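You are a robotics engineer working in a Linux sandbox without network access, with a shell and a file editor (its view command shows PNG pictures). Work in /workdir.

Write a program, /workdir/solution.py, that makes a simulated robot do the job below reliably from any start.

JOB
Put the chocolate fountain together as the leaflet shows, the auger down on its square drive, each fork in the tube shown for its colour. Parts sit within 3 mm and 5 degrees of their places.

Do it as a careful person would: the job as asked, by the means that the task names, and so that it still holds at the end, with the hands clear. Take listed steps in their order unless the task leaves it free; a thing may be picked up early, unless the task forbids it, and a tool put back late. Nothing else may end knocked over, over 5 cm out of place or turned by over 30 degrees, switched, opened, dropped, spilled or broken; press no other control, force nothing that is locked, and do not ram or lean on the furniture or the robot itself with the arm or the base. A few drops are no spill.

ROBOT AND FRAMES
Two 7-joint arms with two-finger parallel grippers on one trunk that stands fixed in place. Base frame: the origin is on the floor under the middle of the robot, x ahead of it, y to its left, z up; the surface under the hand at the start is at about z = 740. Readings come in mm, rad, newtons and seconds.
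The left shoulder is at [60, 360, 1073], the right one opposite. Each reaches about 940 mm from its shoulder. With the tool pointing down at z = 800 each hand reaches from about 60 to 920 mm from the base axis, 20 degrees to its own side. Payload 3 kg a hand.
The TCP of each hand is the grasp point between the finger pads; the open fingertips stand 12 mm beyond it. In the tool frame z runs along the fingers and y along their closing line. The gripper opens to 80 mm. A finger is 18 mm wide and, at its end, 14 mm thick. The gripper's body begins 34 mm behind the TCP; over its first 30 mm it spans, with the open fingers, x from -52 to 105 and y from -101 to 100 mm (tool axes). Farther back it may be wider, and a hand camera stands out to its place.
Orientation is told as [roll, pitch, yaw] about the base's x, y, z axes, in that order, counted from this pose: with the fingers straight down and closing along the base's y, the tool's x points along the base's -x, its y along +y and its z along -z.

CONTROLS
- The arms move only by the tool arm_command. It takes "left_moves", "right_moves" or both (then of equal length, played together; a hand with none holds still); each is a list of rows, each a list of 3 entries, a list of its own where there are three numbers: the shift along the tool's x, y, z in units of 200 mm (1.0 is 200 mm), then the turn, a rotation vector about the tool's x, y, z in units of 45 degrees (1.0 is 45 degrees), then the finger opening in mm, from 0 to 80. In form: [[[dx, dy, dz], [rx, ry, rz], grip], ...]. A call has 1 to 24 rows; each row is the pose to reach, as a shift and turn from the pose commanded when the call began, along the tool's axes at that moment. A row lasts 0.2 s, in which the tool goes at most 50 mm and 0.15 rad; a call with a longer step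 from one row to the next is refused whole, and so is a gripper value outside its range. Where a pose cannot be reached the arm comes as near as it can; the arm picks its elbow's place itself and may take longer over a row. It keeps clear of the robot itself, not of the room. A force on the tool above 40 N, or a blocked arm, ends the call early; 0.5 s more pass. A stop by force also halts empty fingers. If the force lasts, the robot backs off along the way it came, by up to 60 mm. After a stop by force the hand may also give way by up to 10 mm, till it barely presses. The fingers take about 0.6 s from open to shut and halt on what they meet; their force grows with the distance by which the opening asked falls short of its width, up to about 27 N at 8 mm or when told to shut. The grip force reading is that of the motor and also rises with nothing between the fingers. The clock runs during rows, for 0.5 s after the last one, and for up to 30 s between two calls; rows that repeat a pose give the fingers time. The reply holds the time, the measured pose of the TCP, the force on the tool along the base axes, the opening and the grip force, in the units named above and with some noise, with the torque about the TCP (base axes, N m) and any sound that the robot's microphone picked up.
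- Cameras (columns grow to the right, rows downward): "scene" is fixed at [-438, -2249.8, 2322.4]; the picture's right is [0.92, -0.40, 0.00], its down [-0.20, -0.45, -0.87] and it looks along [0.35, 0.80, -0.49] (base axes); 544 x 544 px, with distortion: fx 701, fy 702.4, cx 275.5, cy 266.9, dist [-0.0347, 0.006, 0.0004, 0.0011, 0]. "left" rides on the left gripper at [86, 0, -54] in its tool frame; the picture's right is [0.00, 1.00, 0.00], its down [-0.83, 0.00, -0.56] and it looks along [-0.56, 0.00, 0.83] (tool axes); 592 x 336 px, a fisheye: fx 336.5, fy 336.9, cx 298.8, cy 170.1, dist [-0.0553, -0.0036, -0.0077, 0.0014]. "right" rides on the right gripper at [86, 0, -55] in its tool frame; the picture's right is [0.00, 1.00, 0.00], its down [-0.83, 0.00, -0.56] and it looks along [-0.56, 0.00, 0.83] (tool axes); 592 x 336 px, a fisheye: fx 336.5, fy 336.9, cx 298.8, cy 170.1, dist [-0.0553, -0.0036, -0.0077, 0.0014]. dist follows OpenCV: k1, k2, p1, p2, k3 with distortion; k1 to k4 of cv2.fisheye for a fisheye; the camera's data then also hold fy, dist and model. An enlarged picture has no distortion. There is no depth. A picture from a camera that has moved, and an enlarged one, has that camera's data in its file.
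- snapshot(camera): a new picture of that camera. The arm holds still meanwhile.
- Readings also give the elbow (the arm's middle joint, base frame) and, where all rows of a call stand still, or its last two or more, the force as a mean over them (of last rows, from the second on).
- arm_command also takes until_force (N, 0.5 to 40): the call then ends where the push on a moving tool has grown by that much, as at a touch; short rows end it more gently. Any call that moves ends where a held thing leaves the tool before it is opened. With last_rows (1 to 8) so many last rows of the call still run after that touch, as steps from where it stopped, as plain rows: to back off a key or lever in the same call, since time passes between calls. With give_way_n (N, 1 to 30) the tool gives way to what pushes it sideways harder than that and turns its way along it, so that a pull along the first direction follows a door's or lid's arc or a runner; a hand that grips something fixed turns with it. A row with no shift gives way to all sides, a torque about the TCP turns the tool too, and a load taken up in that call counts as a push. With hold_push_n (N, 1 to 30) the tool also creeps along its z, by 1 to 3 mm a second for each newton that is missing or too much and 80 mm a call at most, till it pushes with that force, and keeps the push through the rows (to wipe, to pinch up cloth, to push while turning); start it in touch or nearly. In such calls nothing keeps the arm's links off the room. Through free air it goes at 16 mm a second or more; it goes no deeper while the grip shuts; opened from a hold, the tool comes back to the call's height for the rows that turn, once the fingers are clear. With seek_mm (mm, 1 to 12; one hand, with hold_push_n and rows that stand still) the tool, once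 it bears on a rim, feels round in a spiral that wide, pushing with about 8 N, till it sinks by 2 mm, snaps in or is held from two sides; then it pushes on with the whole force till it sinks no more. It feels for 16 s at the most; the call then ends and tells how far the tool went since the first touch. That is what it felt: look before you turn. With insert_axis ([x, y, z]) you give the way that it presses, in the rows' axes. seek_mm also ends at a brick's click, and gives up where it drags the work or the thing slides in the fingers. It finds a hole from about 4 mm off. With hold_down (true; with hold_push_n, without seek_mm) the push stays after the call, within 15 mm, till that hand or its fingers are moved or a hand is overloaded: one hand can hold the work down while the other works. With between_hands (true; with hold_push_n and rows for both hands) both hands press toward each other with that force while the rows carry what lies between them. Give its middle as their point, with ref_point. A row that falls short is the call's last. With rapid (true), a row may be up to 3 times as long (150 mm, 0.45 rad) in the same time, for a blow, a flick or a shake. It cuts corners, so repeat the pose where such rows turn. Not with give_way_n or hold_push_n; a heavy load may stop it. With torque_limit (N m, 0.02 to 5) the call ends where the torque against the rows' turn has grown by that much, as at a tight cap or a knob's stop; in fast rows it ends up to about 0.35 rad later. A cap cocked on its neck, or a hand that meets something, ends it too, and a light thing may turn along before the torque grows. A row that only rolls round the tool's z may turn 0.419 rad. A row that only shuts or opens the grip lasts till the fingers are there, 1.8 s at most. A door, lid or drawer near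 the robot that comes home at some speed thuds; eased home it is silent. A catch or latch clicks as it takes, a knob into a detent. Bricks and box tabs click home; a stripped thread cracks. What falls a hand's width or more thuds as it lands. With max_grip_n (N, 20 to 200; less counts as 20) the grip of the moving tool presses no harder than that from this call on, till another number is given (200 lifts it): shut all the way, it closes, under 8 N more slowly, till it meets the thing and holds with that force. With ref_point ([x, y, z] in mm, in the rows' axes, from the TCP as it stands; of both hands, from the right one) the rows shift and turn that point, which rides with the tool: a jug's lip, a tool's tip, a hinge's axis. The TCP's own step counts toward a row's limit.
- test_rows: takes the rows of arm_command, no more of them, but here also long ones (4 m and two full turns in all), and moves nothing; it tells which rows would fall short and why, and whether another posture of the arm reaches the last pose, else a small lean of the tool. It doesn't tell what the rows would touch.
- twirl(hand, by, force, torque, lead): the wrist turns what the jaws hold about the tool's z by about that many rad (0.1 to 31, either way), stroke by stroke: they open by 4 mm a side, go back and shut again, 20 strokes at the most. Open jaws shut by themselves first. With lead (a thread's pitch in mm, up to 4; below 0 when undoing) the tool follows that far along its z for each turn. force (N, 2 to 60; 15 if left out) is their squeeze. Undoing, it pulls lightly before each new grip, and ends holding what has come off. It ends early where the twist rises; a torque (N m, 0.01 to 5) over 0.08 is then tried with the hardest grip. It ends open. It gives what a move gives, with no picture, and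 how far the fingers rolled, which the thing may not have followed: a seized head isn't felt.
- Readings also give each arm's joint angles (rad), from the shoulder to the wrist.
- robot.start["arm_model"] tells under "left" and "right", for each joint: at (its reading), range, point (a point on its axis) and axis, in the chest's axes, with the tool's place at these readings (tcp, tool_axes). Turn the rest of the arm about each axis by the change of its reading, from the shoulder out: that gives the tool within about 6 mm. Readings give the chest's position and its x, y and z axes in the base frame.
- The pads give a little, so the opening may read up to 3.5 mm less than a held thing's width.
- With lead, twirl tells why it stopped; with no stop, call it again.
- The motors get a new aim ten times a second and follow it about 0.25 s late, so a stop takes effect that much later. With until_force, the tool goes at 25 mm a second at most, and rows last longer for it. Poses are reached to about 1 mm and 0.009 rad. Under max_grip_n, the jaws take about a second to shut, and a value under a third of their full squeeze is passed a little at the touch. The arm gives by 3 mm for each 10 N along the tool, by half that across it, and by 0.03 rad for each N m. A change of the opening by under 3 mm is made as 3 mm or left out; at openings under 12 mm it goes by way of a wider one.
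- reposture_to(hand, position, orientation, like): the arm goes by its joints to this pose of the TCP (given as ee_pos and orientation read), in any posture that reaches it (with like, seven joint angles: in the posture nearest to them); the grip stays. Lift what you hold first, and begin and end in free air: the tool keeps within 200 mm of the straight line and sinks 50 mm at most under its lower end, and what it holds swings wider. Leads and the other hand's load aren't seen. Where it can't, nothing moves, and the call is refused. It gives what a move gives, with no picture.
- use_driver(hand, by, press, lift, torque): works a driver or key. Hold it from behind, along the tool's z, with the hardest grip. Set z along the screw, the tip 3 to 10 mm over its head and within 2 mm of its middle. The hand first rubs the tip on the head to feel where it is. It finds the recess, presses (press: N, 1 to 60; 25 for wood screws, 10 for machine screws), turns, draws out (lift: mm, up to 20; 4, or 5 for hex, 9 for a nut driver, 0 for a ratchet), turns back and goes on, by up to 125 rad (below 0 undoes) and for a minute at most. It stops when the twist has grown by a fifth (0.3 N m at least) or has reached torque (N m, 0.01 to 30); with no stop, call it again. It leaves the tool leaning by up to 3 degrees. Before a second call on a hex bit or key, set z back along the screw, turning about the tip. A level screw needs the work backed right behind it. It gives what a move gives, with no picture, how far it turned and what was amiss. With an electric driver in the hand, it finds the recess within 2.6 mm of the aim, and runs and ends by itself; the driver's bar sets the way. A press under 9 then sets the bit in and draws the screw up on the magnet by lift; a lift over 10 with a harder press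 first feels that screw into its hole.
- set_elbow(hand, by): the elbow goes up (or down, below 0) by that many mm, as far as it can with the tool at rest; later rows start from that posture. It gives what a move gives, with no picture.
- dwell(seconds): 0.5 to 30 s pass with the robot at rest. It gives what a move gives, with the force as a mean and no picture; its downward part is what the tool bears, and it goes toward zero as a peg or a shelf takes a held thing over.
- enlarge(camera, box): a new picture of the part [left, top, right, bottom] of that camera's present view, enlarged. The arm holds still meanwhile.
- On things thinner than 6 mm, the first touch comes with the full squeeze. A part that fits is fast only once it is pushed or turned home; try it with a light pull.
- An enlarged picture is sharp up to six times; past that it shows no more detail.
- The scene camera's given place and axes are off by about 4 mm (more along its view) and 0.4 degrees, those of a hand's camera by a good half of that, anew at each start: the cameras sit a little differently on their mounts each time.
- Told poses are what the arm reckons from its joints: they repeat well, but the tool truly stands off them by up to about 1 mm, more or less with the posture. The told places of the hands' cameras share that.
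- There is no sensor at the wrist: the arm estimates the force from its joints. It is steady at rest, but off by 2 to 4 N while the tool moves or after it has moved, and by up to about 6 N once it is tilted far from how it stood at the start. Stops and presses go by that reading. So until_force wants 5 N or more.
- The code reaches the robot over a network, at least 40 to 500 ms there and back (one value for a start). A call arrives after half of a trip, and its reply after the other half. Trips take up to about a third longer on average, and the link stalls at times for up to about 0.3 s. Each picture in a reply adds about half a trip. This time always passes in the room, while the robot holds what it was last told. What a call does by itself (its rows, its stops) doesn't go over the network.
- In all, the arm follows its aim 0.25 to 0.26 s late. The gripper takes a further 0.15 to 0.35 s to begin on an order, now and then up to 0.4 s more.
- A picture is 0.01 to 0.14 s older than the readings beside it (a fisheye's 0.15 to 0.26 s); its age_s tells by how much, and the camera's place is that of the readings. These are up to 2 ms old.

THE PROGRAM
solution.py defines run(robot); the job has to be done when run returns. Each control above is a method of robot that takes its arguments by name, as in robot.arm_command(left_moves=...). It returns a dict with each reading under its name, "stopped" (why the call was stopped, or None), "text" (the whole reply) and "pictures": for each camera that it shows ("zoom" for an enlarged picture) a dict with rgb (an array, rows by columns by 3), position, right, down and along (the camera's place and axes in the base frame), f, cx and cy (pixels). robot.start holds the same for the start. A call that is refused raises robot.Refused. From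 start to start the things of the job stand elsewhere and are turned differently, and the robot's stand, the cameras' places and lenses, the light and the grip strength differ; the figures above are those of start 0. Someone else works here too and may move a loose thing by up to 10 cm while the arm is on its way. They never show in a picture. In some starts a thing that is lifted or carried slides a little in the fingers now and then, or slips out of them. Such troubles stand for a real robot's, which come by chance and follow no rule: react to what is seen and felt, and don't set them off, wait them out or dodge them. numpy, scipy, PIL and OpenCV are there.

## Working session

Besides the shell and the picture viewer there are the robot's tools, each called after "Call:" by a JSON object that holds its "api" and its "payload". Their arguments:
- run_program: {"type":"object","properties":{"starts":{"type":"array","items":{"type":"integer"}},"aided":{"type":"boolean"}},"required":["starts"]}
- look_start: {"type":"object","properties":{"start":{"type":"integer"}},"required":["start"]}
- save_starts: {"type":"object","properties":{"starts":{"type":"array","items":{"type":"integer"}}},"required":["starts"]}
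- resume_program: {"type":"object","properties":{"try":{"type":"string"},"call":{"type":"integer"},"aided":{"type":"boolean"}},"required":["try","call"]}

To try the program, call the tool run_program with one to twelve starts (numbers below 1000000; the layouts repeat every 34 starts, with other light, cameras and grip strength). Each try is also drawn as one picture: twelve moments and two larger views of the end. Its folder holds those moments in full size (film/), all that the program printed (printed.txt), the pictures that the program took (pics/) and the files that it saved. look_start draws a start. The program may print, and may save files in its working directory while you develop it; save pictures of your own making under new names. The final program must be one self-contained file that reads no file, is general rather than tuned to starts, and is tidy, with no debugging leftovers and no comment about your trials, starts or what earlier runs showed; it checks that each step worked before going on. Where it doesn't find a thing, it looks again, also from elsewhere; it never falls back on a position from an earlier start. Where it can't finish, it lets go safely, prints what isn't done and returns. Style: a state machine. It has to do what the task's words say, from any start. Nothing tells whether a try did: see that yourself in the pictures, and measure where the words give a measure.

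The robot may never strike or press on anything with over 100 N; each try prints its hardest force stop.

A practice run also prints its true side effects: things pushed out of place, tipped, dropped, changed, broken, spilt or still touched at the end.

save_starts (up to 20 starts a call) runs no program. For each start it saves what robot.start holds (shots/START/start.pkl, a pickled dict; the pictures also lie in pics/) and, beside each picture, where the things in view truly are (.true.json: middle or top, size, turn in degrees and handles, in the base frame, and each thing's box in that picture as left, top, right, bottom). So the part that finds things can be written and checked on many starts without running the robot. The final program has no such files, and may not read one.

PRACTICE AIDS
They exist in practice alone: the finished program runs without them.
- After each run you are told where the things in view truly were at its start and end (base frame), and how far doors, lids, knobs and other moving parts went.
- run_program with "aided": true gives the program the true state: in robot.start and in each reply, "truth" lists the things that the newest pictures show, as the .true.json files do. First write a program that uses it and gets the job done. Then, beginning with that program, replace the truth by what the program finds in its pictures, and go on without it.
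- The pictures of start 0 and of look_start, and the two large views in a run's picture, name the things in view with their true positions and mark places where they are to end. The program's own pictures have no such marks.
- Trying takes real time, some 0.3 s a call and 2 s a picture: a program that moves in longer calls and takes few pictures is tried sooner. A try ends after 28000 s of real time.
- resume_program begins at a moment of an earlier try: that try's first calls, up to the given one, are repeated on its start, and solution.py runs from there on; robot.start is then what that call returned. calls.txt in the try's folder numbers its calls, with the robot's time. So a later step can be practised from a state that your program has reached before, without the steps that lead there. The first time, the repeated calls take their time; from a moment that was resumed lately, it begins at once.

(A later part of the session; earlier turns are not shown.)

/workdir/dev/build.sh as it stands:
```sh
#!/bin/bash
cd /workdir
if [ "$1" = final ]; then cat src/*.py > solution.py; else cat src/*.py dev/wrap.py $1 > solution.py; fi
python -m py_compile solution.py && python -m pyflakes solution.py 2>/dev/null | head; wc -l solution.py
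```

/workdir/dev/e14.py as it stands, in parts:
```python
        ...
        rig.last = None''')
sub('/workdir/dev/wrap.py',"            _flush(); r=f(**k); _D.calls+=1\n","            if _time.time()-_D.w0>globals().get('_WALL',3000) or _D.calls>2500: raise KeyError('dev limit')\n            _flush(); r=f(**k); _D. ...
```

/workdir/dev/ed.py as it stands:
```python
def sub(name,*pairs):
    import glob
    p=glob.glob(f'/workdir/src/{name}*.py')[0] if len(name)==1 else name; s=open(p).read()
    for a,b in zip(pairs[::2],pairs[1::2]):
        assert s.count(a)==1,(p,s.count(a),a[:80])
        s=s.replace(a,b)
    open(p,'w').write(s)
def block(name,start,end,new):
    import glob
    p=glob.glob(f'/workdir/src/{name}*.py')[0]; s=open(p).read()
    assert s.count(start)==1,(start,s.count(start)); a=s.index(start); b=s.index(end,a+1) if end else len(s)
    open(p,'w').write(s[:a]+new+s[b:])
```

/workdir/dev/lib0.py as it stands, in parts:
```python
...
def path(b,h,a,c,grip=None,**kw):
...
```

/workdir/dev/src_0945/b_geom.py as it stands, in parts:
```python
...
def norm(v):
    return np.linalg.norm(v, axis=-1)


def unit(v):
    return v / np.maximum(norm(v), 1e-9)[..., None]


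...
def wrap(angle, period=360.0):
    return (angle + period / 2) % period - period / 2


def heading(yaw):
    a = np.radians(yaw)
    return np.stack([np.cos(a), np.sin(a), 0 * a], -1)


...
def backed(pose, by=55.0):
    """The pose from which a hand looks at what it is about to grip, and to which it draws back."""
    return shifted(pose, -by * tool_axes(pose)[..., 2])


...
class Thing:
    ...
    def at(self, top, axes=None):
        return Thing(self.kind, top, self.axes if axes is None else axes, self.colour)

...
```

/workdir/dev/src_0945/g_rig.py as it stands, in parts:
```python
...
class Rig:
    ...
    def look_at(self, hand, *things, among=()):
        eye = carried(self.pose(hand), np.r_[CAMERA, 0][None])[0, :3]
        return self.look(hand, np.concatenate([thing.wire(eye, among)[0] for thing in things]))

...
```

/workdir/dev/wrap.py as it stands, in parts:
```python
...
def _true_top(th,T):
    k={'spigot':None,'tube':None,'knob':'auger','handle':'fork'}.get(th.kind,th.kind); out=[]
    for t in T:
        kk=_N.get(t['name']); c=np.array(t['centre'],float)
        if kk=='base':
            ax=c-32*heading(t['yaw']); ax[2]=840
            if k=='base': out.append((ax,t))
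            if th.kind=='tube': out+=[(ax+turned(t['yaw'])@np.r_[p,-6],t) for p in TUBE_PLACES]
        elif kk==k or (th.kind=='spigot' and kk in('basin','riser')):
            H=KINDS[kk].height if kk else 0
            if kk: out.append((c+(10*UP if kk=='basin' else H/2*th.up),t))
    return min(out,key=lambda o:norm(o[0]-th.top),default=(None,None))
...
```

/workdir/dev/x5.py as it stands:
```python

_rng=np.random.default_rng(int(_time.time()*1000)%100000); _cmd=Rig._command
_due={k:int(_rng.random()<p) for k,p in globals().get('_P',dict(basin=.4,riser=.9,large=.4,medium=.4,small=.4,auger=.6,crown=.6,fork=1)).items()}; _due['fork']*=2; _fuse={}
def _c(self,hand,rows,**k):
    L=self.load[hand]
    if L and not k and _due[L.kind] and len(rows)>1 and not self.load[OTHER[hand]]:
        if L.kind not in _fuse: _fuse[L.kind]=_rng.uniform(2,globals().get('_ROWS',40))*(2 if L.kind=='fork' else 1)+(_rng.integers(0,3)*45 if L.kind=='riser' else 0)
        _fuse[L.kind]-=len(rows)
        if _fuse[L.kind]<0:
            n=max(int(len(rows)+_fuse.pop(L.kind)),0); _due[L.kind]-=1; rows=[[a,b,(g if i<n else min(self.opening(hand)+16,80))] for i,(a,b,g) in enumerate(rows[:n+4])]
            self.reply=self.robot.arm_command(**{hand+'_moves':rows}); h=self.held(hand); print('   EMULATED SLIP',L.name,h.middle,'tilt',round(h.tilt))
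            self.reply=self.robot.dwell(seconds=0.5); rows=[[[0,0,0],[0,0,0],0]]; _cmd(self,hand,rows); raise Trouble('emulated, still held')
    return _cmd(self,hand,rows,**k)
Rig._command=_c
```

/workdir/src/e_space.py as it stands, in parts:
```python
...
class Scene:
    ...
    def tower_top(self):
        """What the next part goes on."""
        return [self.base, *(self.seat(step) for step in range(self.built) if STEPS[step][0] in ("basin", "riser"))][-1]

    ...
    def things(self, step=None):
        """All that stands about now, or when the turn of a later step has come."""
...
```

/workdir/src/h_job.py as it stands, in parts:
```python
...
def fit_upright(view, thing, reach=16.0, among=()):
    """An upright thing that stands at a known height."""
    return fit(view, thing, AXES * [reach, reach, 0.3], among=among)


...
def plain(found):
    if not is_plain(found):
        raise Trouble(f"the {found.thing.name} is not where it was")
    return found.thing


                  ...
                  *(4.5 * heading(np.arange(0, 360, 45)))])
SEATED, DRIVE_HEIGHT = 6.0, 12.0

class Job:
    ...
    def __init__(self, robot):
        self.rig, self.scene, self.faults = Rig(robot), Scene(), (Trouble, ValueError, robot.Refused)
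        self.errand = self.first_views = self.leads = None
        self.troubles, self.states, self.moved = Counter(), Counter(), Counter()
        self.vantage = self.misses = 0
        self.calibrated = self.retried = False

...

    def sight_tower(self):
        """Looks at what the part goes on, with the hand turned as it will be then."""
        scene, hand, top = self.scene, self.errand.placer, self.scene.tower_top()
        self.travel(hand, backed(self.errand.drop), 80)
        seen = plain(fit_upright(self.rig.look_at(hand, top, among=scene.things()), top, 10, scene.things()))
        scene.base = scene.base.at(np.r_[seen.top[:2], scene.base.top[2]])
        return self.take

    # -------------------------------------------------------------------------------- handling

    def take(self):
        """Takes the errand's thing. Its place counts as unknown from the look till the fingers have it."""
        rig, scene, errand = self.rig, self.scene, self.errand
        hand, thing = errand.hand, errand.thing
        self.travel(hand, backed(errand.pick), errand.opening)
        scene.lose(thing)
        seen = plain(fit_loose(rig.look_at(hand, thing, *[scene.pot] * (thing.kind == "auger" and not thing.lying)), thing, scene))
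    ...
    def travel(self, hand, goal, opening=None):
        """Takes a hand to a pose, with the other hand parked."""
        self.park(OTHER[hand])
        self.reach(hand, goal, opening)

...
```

```bash
cd /workdir/; cat src/c_view.py
```

```text
# ------------------------------------------------------------------------------------ pictures

class View:
    """A picture of a hand's camera. mount: the camera's shift and turn from where it is told to be."""

    def __init__(self, picture, tcp, axes, opening, mount):
        self.picture, self.tcp, self.tool = picture, tcp, axes
        self.rgb = np.asarray(picture["rgb"])
        self.focal = np.array([picture["f"], picture.get("fy", picture["f"])])
        self.centre = np.array([picture["cx"], picture["cy"]])
        self.remount(mount)
        self.log = np.log(cv2.GaussianBlur(self.rgb.astype(np.float32), (0, 0), 0.7) + 8)
        self.open, self.blurred = self._beside_fingers(opening), {}

    def remount(self, mount):
        told = np.array([self.picture[k] for k in ("right", "down", "along")], float).T
        self.place = np.asarray(self.picture["position"], float) + told @ mount[:3]
        self.axes = told @ Rotation.from_rotvec(np.radians(mount[3:])).as_matrix()

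    def project(self, points):
        p = (points - self.place) @ self.axes
        if self.picture.get("model") != "fisheye":
            return p[..., :2] / np.maximum(p[..., 2:], 1.0) * self.focal + self.centre
        off = norm(p[..., :2])[..., None] + 1e-9
        angle = np.minimum(np.arctan2(off, p[..., 2:]), 1.3)
        k, a = self.picture["dist"], angle * angle
        return angle * (1 + a * (k[0] + a * (k[1] + a * (k[2] + a * k[3])))) * p[..., :2] / off * self.focal + self.centre

    def scale(self, point):
        """Pixels per mm at a point."""
        return self.focal[0] / norm(point - self.place)

    def sees(self, pixels):
        return sampled(self.open, pixels) > 0.99

    def edges(self, blur):
        """Edges as doubled directions; their length nears 1 as the contrast grows."""
        blur = max(round(blur * 2) / 2, 0.8)
        if blur not in self.blurred:
            t = doubled_edges(cv2.GaussianBlur(features(self.log), (0, 0), blur))
            contrast = np.sqrt(norm(t)) * 2.5 * np.hypot(blur, 1.2)
            self.blurred[blur] = (unit(t) * (self.open * contrast / (contrast + 0.15))[..., None]).astype(np.float32)
        return self.blurred[blur]

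    def covered_by(self, things):
        """The pixels that these things take up."""
        mask = np.zeros_like(self.open)
        for thing in things:
            for radius, low, high, *aside in thing.shape.body:
                rims = np.concatenate([circle(radius + 4, z, 20)[0] for z in (low - 2, high + 2)]) + np.r_[aside or (0, 0), 0]
                self._fill(mask, thing.foot + rims @ thing.axes.T, 1.0)
        return mask

    def _fill(self, mask, points, value):
        cv2.fillConvexPoly(mask, cv2.convexHull(np.clip(self.project(points), -2e4, 2e4).astype(np.int32)), value)

    def _beside_fingers(self, opening):
        mask = np.zeros(self.rgb.shape[:2], np.float32)
        mask[2:-2, 2:-2] = 1
        sections = ((13, -1, 15), (-11, -1, 16), (-24, 7, 27), (-40, 7, 27))
        for side in (-1, 1):
            for pair in zip(sections, sections[1:]):
                corners = np.array([[x, side * (opening / 2 + y), z] for z, *ys in pair for y in ys for x in (-11, 11)])
                self._fill(mask, self.tcp + corners @ self.tool.T, 0.0)
        return mask


def features(log):
    """Brightness, warmth (red over blue) and greenness of a picture in log colours."""
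    mix = np.array([[0.35, 1.5, -0.75], [0.45, 0.0, 1.5], [0.2, -1.5, -0.75]], np.float32)
    return log @ mix


def hue(log):
    return features(log)[..., 1:] * np.float32([1, 2])


def tint(log, colour):
    """From -1 to 1: how much nearer a pixel is to this handle colour than to any other colour."""
    hues = hue(log)
    gaps = {name: norm(hues - np.float32(value)) for name, value in {**COLOURS, **NEUTRALS}.items()}
    own = gaps.pop(colour)
    other = np.min(list(gaps.values()), 0)
    return (other - own) / (other + own)


def doubled_edges(image):
    """For each pixel its squared gradient, as a vector at twice its angle."""
    gx, gy = (cv2.Sobel(image, -1, *order) / 8 for order in ((1, 0), (0, 1)))
    return np.stack([dot(gx, gx) - dot(gy, gy), 2 * dot(gx, gy)], -1)


Fit = namedtuple("Fit", "thing score")


def fit(view, thing, shifts, turns=(), pivot=None, among=()):
    """Lays a thing on the edges of a view. It may go by each of the shifts and turns (base axes), either way."""
    moves = np.array([np.r_[shift, 0, 0, 0] for shift in shifts] + [np.r_[0, 0, 0, np.radians(turn)] for turn in turns])
    pivot = thing.top if pivot is None else pivot
    points, along = thing.wire(view.place, among)
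    scale, chance = view.scale(points.mean(0)), np.random.default_rng(0)

    def placed(amounts, at=points):
        change = np.atleast_2d(amounts) @ moves
        turn = Rotation.from_rotvec(change[:, 3:]).as_matrix()
        return view.project(pivot + change[:, None, :3] + (at - pivot) @ turn.transpose(0, 2, 1))

    def linear(amounts):
        pixels = placed(amounts)[0]
        normal = unit(placed(amounts, points + 0.1 * along)[0] - pixels)[:, ::-1] * [1, -1]
        rates = dot(placed(amounts + 0.01 * np.eye(len(moves))) - pixels, normal).T * 100 / scale
        return pixels, normal, np.stack([normal[:, 0] ** 2 - normal[:, 1] ** 2, 2 * normal[:, 0] * normal[:, 1]], -1), rates

    kept = np.zeros((1, len(moves)))
    for blur, count, spread in ((0.7, 1500 * len(moves), None), (0.45, 2000, 0.8), (0.25, 1000, 0.35)):
        _, _, doubled, rates = linear(kept[0])
        if spread is None:
            trials = chance.uniform(-1, 1, (count, len(moves)))
        else:
            shape = np.linalg.inv(rates.T @ rates / len(rates) / spread ** 2 + 9 * np.eye(len(moves)))
            trials = kept[np.arange(count) % len(kept)] + chance.multivariate_normal(0 * kept[0], shape, count)
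        trials, some = np.clip(np.r_[kept, trials], -1, 1), slice(None, None, 1 + len(points) // 150)
        scores = dot(sampled(view.edges(blur * scale), placed(trials, points[some])), doubled[some]).mean(1)
        kept = trials[np.argsort(0.01 * dot(trials, trials) - scores)[:count // 100]]

    amounts, edges = kept[0], view.edges(0.15 * scale)
    for window in (0.6, 0.5, 0.4, 0.4):
        pixels, normal, doubled, rates = linear(amounts)
        offsets = np.linspace(-window, window, 25)
        strength = dot(sampled(edges, pixels[:, None] + scale * offsets[:, None] * normal[:, None]), doubled[:, None])
        off = offsets[strength.argmax(1)]
        weight = np.maximum(strength.max(1), 0) ** 2 * (np.abs(off) < window) / (1 + (off / 0.25) ** 2)
        weight *= 600 / (weight.sum() + 1)
        amounts = amounts + np.linalg.solve(rates.T * weight @ rates + 4 * np.eye(len(moves)), rates.T @ (weight * off) - 4 * amounts)
    seen = view.sees(pixels)
    change = amounts @ moves
    moved = thing.at(thing.top - pivot).out_of(pivot + change[:3], Rotation.from_rotvec(change[3:]).as_matrix())
    return Fit(moved, float(strength[:, 6:-6].max(1).sum() / max(seen.sum(), 0.4 * len(seen))))


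def best(options):
    """The fit or errand with the highest score."""
    return max(options, key=lambda option: option.score)


class Search:
    """Seeks a thing in any pose, in several views at once, by the edges that known things don't account for.

    A guess is the thing's middle, the way its top points, and its spin about that.
    """

    STEP, POINTS = 7.5, 56

    def __init__(self, views, thing, known):
        self.views, self.thing, self.known, self.chance = views, thing, known, np.random.default_rng(0)
        self.gates = [self._gate(view) for view in views]
        distance = np.clip(min(norm(view.place - thing.middle) for view in views), 220, 400)
        self.spins = np.arange(0.0, 360.0, 20.0) if thing.kind in SLIM else np.zeros(1)
        outlines = [[self._outline(spin, slant, distance) for spin in self.spins] for slant in np.arange(0, 181, self.STEP)]
        self.points, self.doubled = np.moveaxis(np.array(outlines, np.complex64), 2, 0)

    def _outline(self, spin, slant, distance):
        """Points spread over its edges as they show from this side, and their doubled normals."""
        along, across, toward = Rotation.from_euler("yz", [slant, spin], degrees=True).as_matrix().T
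        eye = distance * toward
        points, ways = self.thing.at(self.thing.shape.height / 2 * UP, AXES).wire(eye)
        flat, ahead = (p @ (1j * across - along) * distance / (distance - p @ toward) for p in (points, points + 0.1 * ways))
        chosen, apart = [], np.full(len(flat), np.inf)
        for _ in range(self.POINTS):
            chosen.append(apart.argmax())
            apart = np.minimum(apart, np.abs(flat - flat[chosen[-1]]))
        return flat[chosen], -np.exp(2j * np.angle(ahead - flat))[chosen]

    def _gate(self, view):
        """How much each pixel's edge counts: little on known things, and for a fork most beside its colour."""
        gate, reach = np.ones_like(view.open), 1 + 2 * int(1 + 2 * view.scale(self.thing.middle))
        if self.thing.colour:
            return 0.4 + 0.6 * cv2.dilate(np.float32(tint(view.log, self.thing.colour) > 0.1), np.ones((reach, reach)))
        for other in self.known:
            points, ways = other.wire(view.place, self.known)
            half = 0.07 * norm(points - other.middle)[:, None] * ways
            strokes = np.clip(view.project(np.stack([points - half, points + half], 1)), -1e4, 1e4)
            cv2.polylines(gate, strokes.round().astype(np.int32), False, 0.3, reach)
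        return gate

    def scores(self, guesses, blur):
        total, weight = np.zeros(len(guesses)), np.full(len(guesses), 0.15)
        for view, gate in zip(self.views, self.gates):
            inside = np.flatnonzero(view.sees(view.project(guesses[:, :3])))
            if not len(inside):
                continue
            image = np.dstack([view.edges(blur * np.median(view.scale(guesses[inside, :3]))) * gate[..., None], view.open])
            for some in np.array_split(inside, 1 + len(inside) // 20000):
                middle, up = guesses[some, :3], guesses[some, 3:6]
                toward = unit(view.place - middle)
                along, eye = unit(up - toward * dot(up, toward)[:, None]), (toward[:, None] @ leaning(up))[:, 0]
                side = (np.rint(np.degrees(np.arccos(np.clip(eye[:, 2], -1, 1))) / self.STEP).astype(int),
                        np.rint((bearing(eye) - guesses[some, 6]) / 360 * len(self.spins)).astype(int) % len(self.spins))
                centre, a, b = ((view.project(middle + shift) @ [1, 1j])[:, None] for shift in (0, along, np.cross(along, toward)))
                pixels = np.complex64(centre) + np.complex64(a - centre) * self.points[side].real + np.complex64(b - centre) * self.points[side].imag
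                x, y, seen = np.moveaxis(sampled(image, pixels.view(np.float32).reshape(len(some), -1, 2)), -1, 0)
                match = ((x - 1j * y) * self.doubled[side]).mean(1) * np.exp(2j * np.angle(a - centre))[:, 0]
                sharp = np.minimum(view.scale(middle), 1.0)
                total[some] += sharp * match.real
                weight[some] += sharp * seen.mean(1)
        return total / weight

    def _tolls(self, guesses):
        """For sinking into the table or a known thing, and less so for floating over them."""
        middle, up = guesses[:, :3], guesses[:, 3:6]
        core = np.concatenate([circle(0.75 * radius, (low + high - self.thing.shape.height) / 2, 6)[0] for radius, low, high in self.thing.shape.body])
        points = middle[:, None] + core @ leaning(up).transpose(0, 2, 1)
        over = middle[:, 2] - self.thing.drop(up) - TABLE
        apart = np.min([other.distance(points).min(1) for other in self.known], 0)
        return 0.02 * np.maximum(-2 - np.minimum(over, apart), 0) + 0.002 * np.clip(np.minimum(over, apart - 15), 0, 40)

    def resting(self, places):
        """Guesses at these places: in the poses in which it rests on the table, or in any pose on top of things."""
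        count, stable = len(places), self.thing.resting_tilts() + [LYING_TILTS.get(self.thing.kind, 0.0)] * 2
        askew = self.chance.random(count) < 0.5
        up = tilted(self.chance.choice(stable, count) + askew * self.chance.normal(0, 25, count), self.chance.uniform(0, 360, count))
        under = np.max([np.where(norm(places - other.middle[:2]) < other.shape.body[0][0] + 15, other.top[2] - TABLE, 15)
                        for other in self.known], 0)
        return np.c_[places, TABLE + self.thing.drop(up) + askew * under * self.chance.random(count), up, self.chance.uniform(0, 360, count)]

    def propped(self, count):
        """Guesses for a rod that sticks out over the rim of the seated basin, or leans on it."""
        (radius, height), yaw = KINDS["basin"].marks[0], self.chance.uniform(0, 360, count)
        up = tilted(self.chance.uniform(25, 155, count), yaw + self.chance.normal(0, 35, count))
        over = STEPS[0][1] - KINDS["basin"].height + height + self.chance.uniform(6, 20, (count, 1))
        along = self.chance.uniform(-0.25, 0.25, (count, 1)) * self.thing.shape.height
        return np.c_[self.known[0].foot + radius * heading(yaw) + over * UP + along * up, up, self.chance.uniform(0, 360, count)]

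    def around(self, guesses, spread, count):
        size = max(self.thing.shape.height / 2, *(body[0] for body in self.thing.shape.body))
        steps = self.chance.normal(0, spread, (count, 7)) * [1, 1, 1, 1 / size, 1 / size, 1 / size, 15]
        guesses = guesses[np.arange(count) % len(guesses)] + steps
        guesses[:, 3:6] = unit(guesses[:, 3:6])
        if self.thing.kind == "auger":
            screwed = self.chance.normal(0, 8, count) * (self.chance.random(count) < 0.3)
            guesses += screwed[:, None] * np.c_[guesses[:, 3:6], np.zeros((count, 3)), np.full(count, 360 / FLIGHT_PITCH)]
        return guesses

    def leads(self, guesses, blurs):
        """Fits at different places, the best first, from guesses that are sifted and refined at these blurs."""
        for blur in blurs:
            scores = self.scores(guesses, blur)
            order = np.argsort(-scores)[:30000]
            guesses, scores, groups = guesses[order], scores[order] - self._tolls(guesses[order]), []
            while len(groups) < 24 and scores.max() > -1:
                near = np.flatnonzero(norm((guesses - guesses[scores.argmax()])[:, :6] * [1, 1, 1, 25, 25, 25]) < 25)
                groups.append((scores.max(), guesses[near[np.argsort(-scores[near])[:25]]]))
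                scores[near] = -np.inf
            kept = np.concatenate([group for _, group in groups])
            guesses = np.r_[kept, self.around(kept, blur, 20000), self.around(kept, 0.4 * blur, 20000)]
        return [Fit(self.thing.laid(group[0, :3], group[0, 3:6], group[0, 6]), score) for score, group in groups]

    def nearby(self, spread):
        """Fits near the place where it is thought to be, the best first."""
        middle, up = self.thing.middle, self.thing.up
        guesses = np.r_[self.around(np.array([np.r_[middle, up, 0], np.r_[middle, -up, 0]]), 8.0, 40000),
                        self.resting(self.chance.normal(middle[:2], spread, (160000, 2))),
                        self.propped(200000 * (self.thing.kind in SLIM and norm((middle - self.known[0].top)[:2]) < 150))]
        return self.leads(guesses, (2.5, 2.0, 1.5, 1.2, 1.0, 0.8, 0.6))


class Plan:
    """Several views laid on level planes: rows run along x and columns along y."""

    def __init__(self, views, low, high, step):
        self.views, self.low, self.step = views, np.asarray(low, float), step
        self.grid = np.stack(np.meshgrid(*(np.arange(a, b, step) for a, b in zip(low, high)), indexing="ij"), -1)
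        self.fields = {}
        self.wood = np.median(np.concatenate([features(log)[weight > 0.3] for log, weight in self.layers(0.0)]), 0)

    def layers(self, height):
        points = np.concatenate([self.grid, np.full(self.grid.shape[:2] + (1,), TABLE + height)], -1)
        for view in self.views:
            pixels = view.project(points).astype(np.float32)
            steep = (view.place[2] - TABLE - height) / norm(points - view.place)
            yield sampled(view.log, pixels), (view.sees(pixels) * np.maximum(steep - 0.4, 0)).astype(np.float32)

    def field(self, height):
        """Edges at this height, as doubled directions of length up to 1, and how well each place is seen."""
        if height not in self.fields:
            edges = seen = 0
            for log, weight in self.layers(height):
                t = doubled_edges(features(log)) * np.float32([-1, 1])
                edges = edges + t * (weight / (norm(t) + 0.05 ** 2))[..., None]
                seen = seen + weight
            self.fields[height] = edges, seen
        return self.fields[height]

    def ring(self, radius, height):
        """For each place, how much of a ring about it shows as an edge."""
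        edges, seen = self.field(height)
        reach = int(radius / self.step) + 3
        x, y = np.mgrid[-reach:reach + 1, -reach:reach + 1] * self.step
        band = np.exp(-0.5 * ((np.hypot(x, y) - radius) / (0.7 * self.step)) ** 2).astype(np.float32)
        band /= band.sum()
        angle = 2 * np.arctan2(y, x)

        def summed(image, kernel):
            return cv2.filter2D(image, -1, kernel.astype(np.float32), borderType=cv2.BORDER_CONSTANT)
        return (summed(edges[..., 0], band * np.cos(angle)) + summed(edges[..., 1], band * np.sin(angle))) / (summed(seen, band) + 0.12)

    def score(self, kind, lift=0.0):
        """For each place, how well an upright thing of this kind shows there, with its foot lift over the table."""
        return np.mean([self.ring(radius, height + lift) for radius, height in KINDS[kind].marks], 0)

    def share(self, height, test):
        """For each place, the share of the views in which test(log colours) holds."""
        hits = seen = 0
        for log, weight in self.layers(height):
            hits, seen = hits + weight * test(log), seen + weight
        return hits / (seen + 0.02)

    def at(self, image, points):
        return sampled(np.asarray(image, np.float32), ((points[..., :2] - self.low) / self.step)[..., ::-1])

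    def peak(self, image):
        index = np.unravel_index(np.argmax(image), image.shape)
        return self.grid[index], float(image[index])
```

```bash
cd /workdir/; cat > /tmp/e5.py <<'EOF'
import sys; sys.path.insert(0,'/workdir/dev')
from ed import *
block('h','    def sight_tower(self):','    # -------------------------------------------------------------------------------- handling','''    def sight_tower(self):
        """Looks at what the part goes on, with the hand turned as it will be then. The play of the joints must not add up,
        so the aim goes back by that much toward where this hand first saw the tower's axis."""
        scene, hand, top = self.scene, self.errand.placer, self.scene.tower_top()
        self.travel(hand, backed(self.errand.drop), 80)
        seen = plain(fit_upright(self.rig.look_at(hand, top, among=scene.things()), top, 10, scene.things())).top[:2]
        if norm(self.tower_axis.get(hand, np.inf) - seen) > 5:
            self.tower_axis[hand] = seen
        drift = seen - self.tower_axis[hand]
        scene.base = scene.base.at(np.r_[seen - unit(drift) * min(norm(drift), PLAY), scene.base.top[2]])
        return self.take

''')
sub('h','SEATED, DRIVE_HEIGHT = 6.0, 12.0','SEATED, DRIVE_HEIGHT, PLAY = 6.0, 12.0, 0.7',
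'''        self.troubles, self.states, self.moved = Counter(), Counter(), Counter()
''','''        self.troubles, self.states, self.moved, self.tower_axis = Counter(), Counter(), Counter(), {}
''')
sub('/workdir/dev/wrap.py',"ax=c-32*heading(t['yaw'])","ax=c-33.05*heading(t['yaw'])+1.05*heading(t['yaw']+90)")
EOF
python /tmp/e5.py; (echo "_P=dict(basin=.3,riser=.6,large=.5,medium=.5,small=.5,auger=.6,crown=.5,fork=.6)"; cat dev/x5.py) > dev/x6.py; dev/build.sh dev/x6.py
```

```text
2209 solution.py
```

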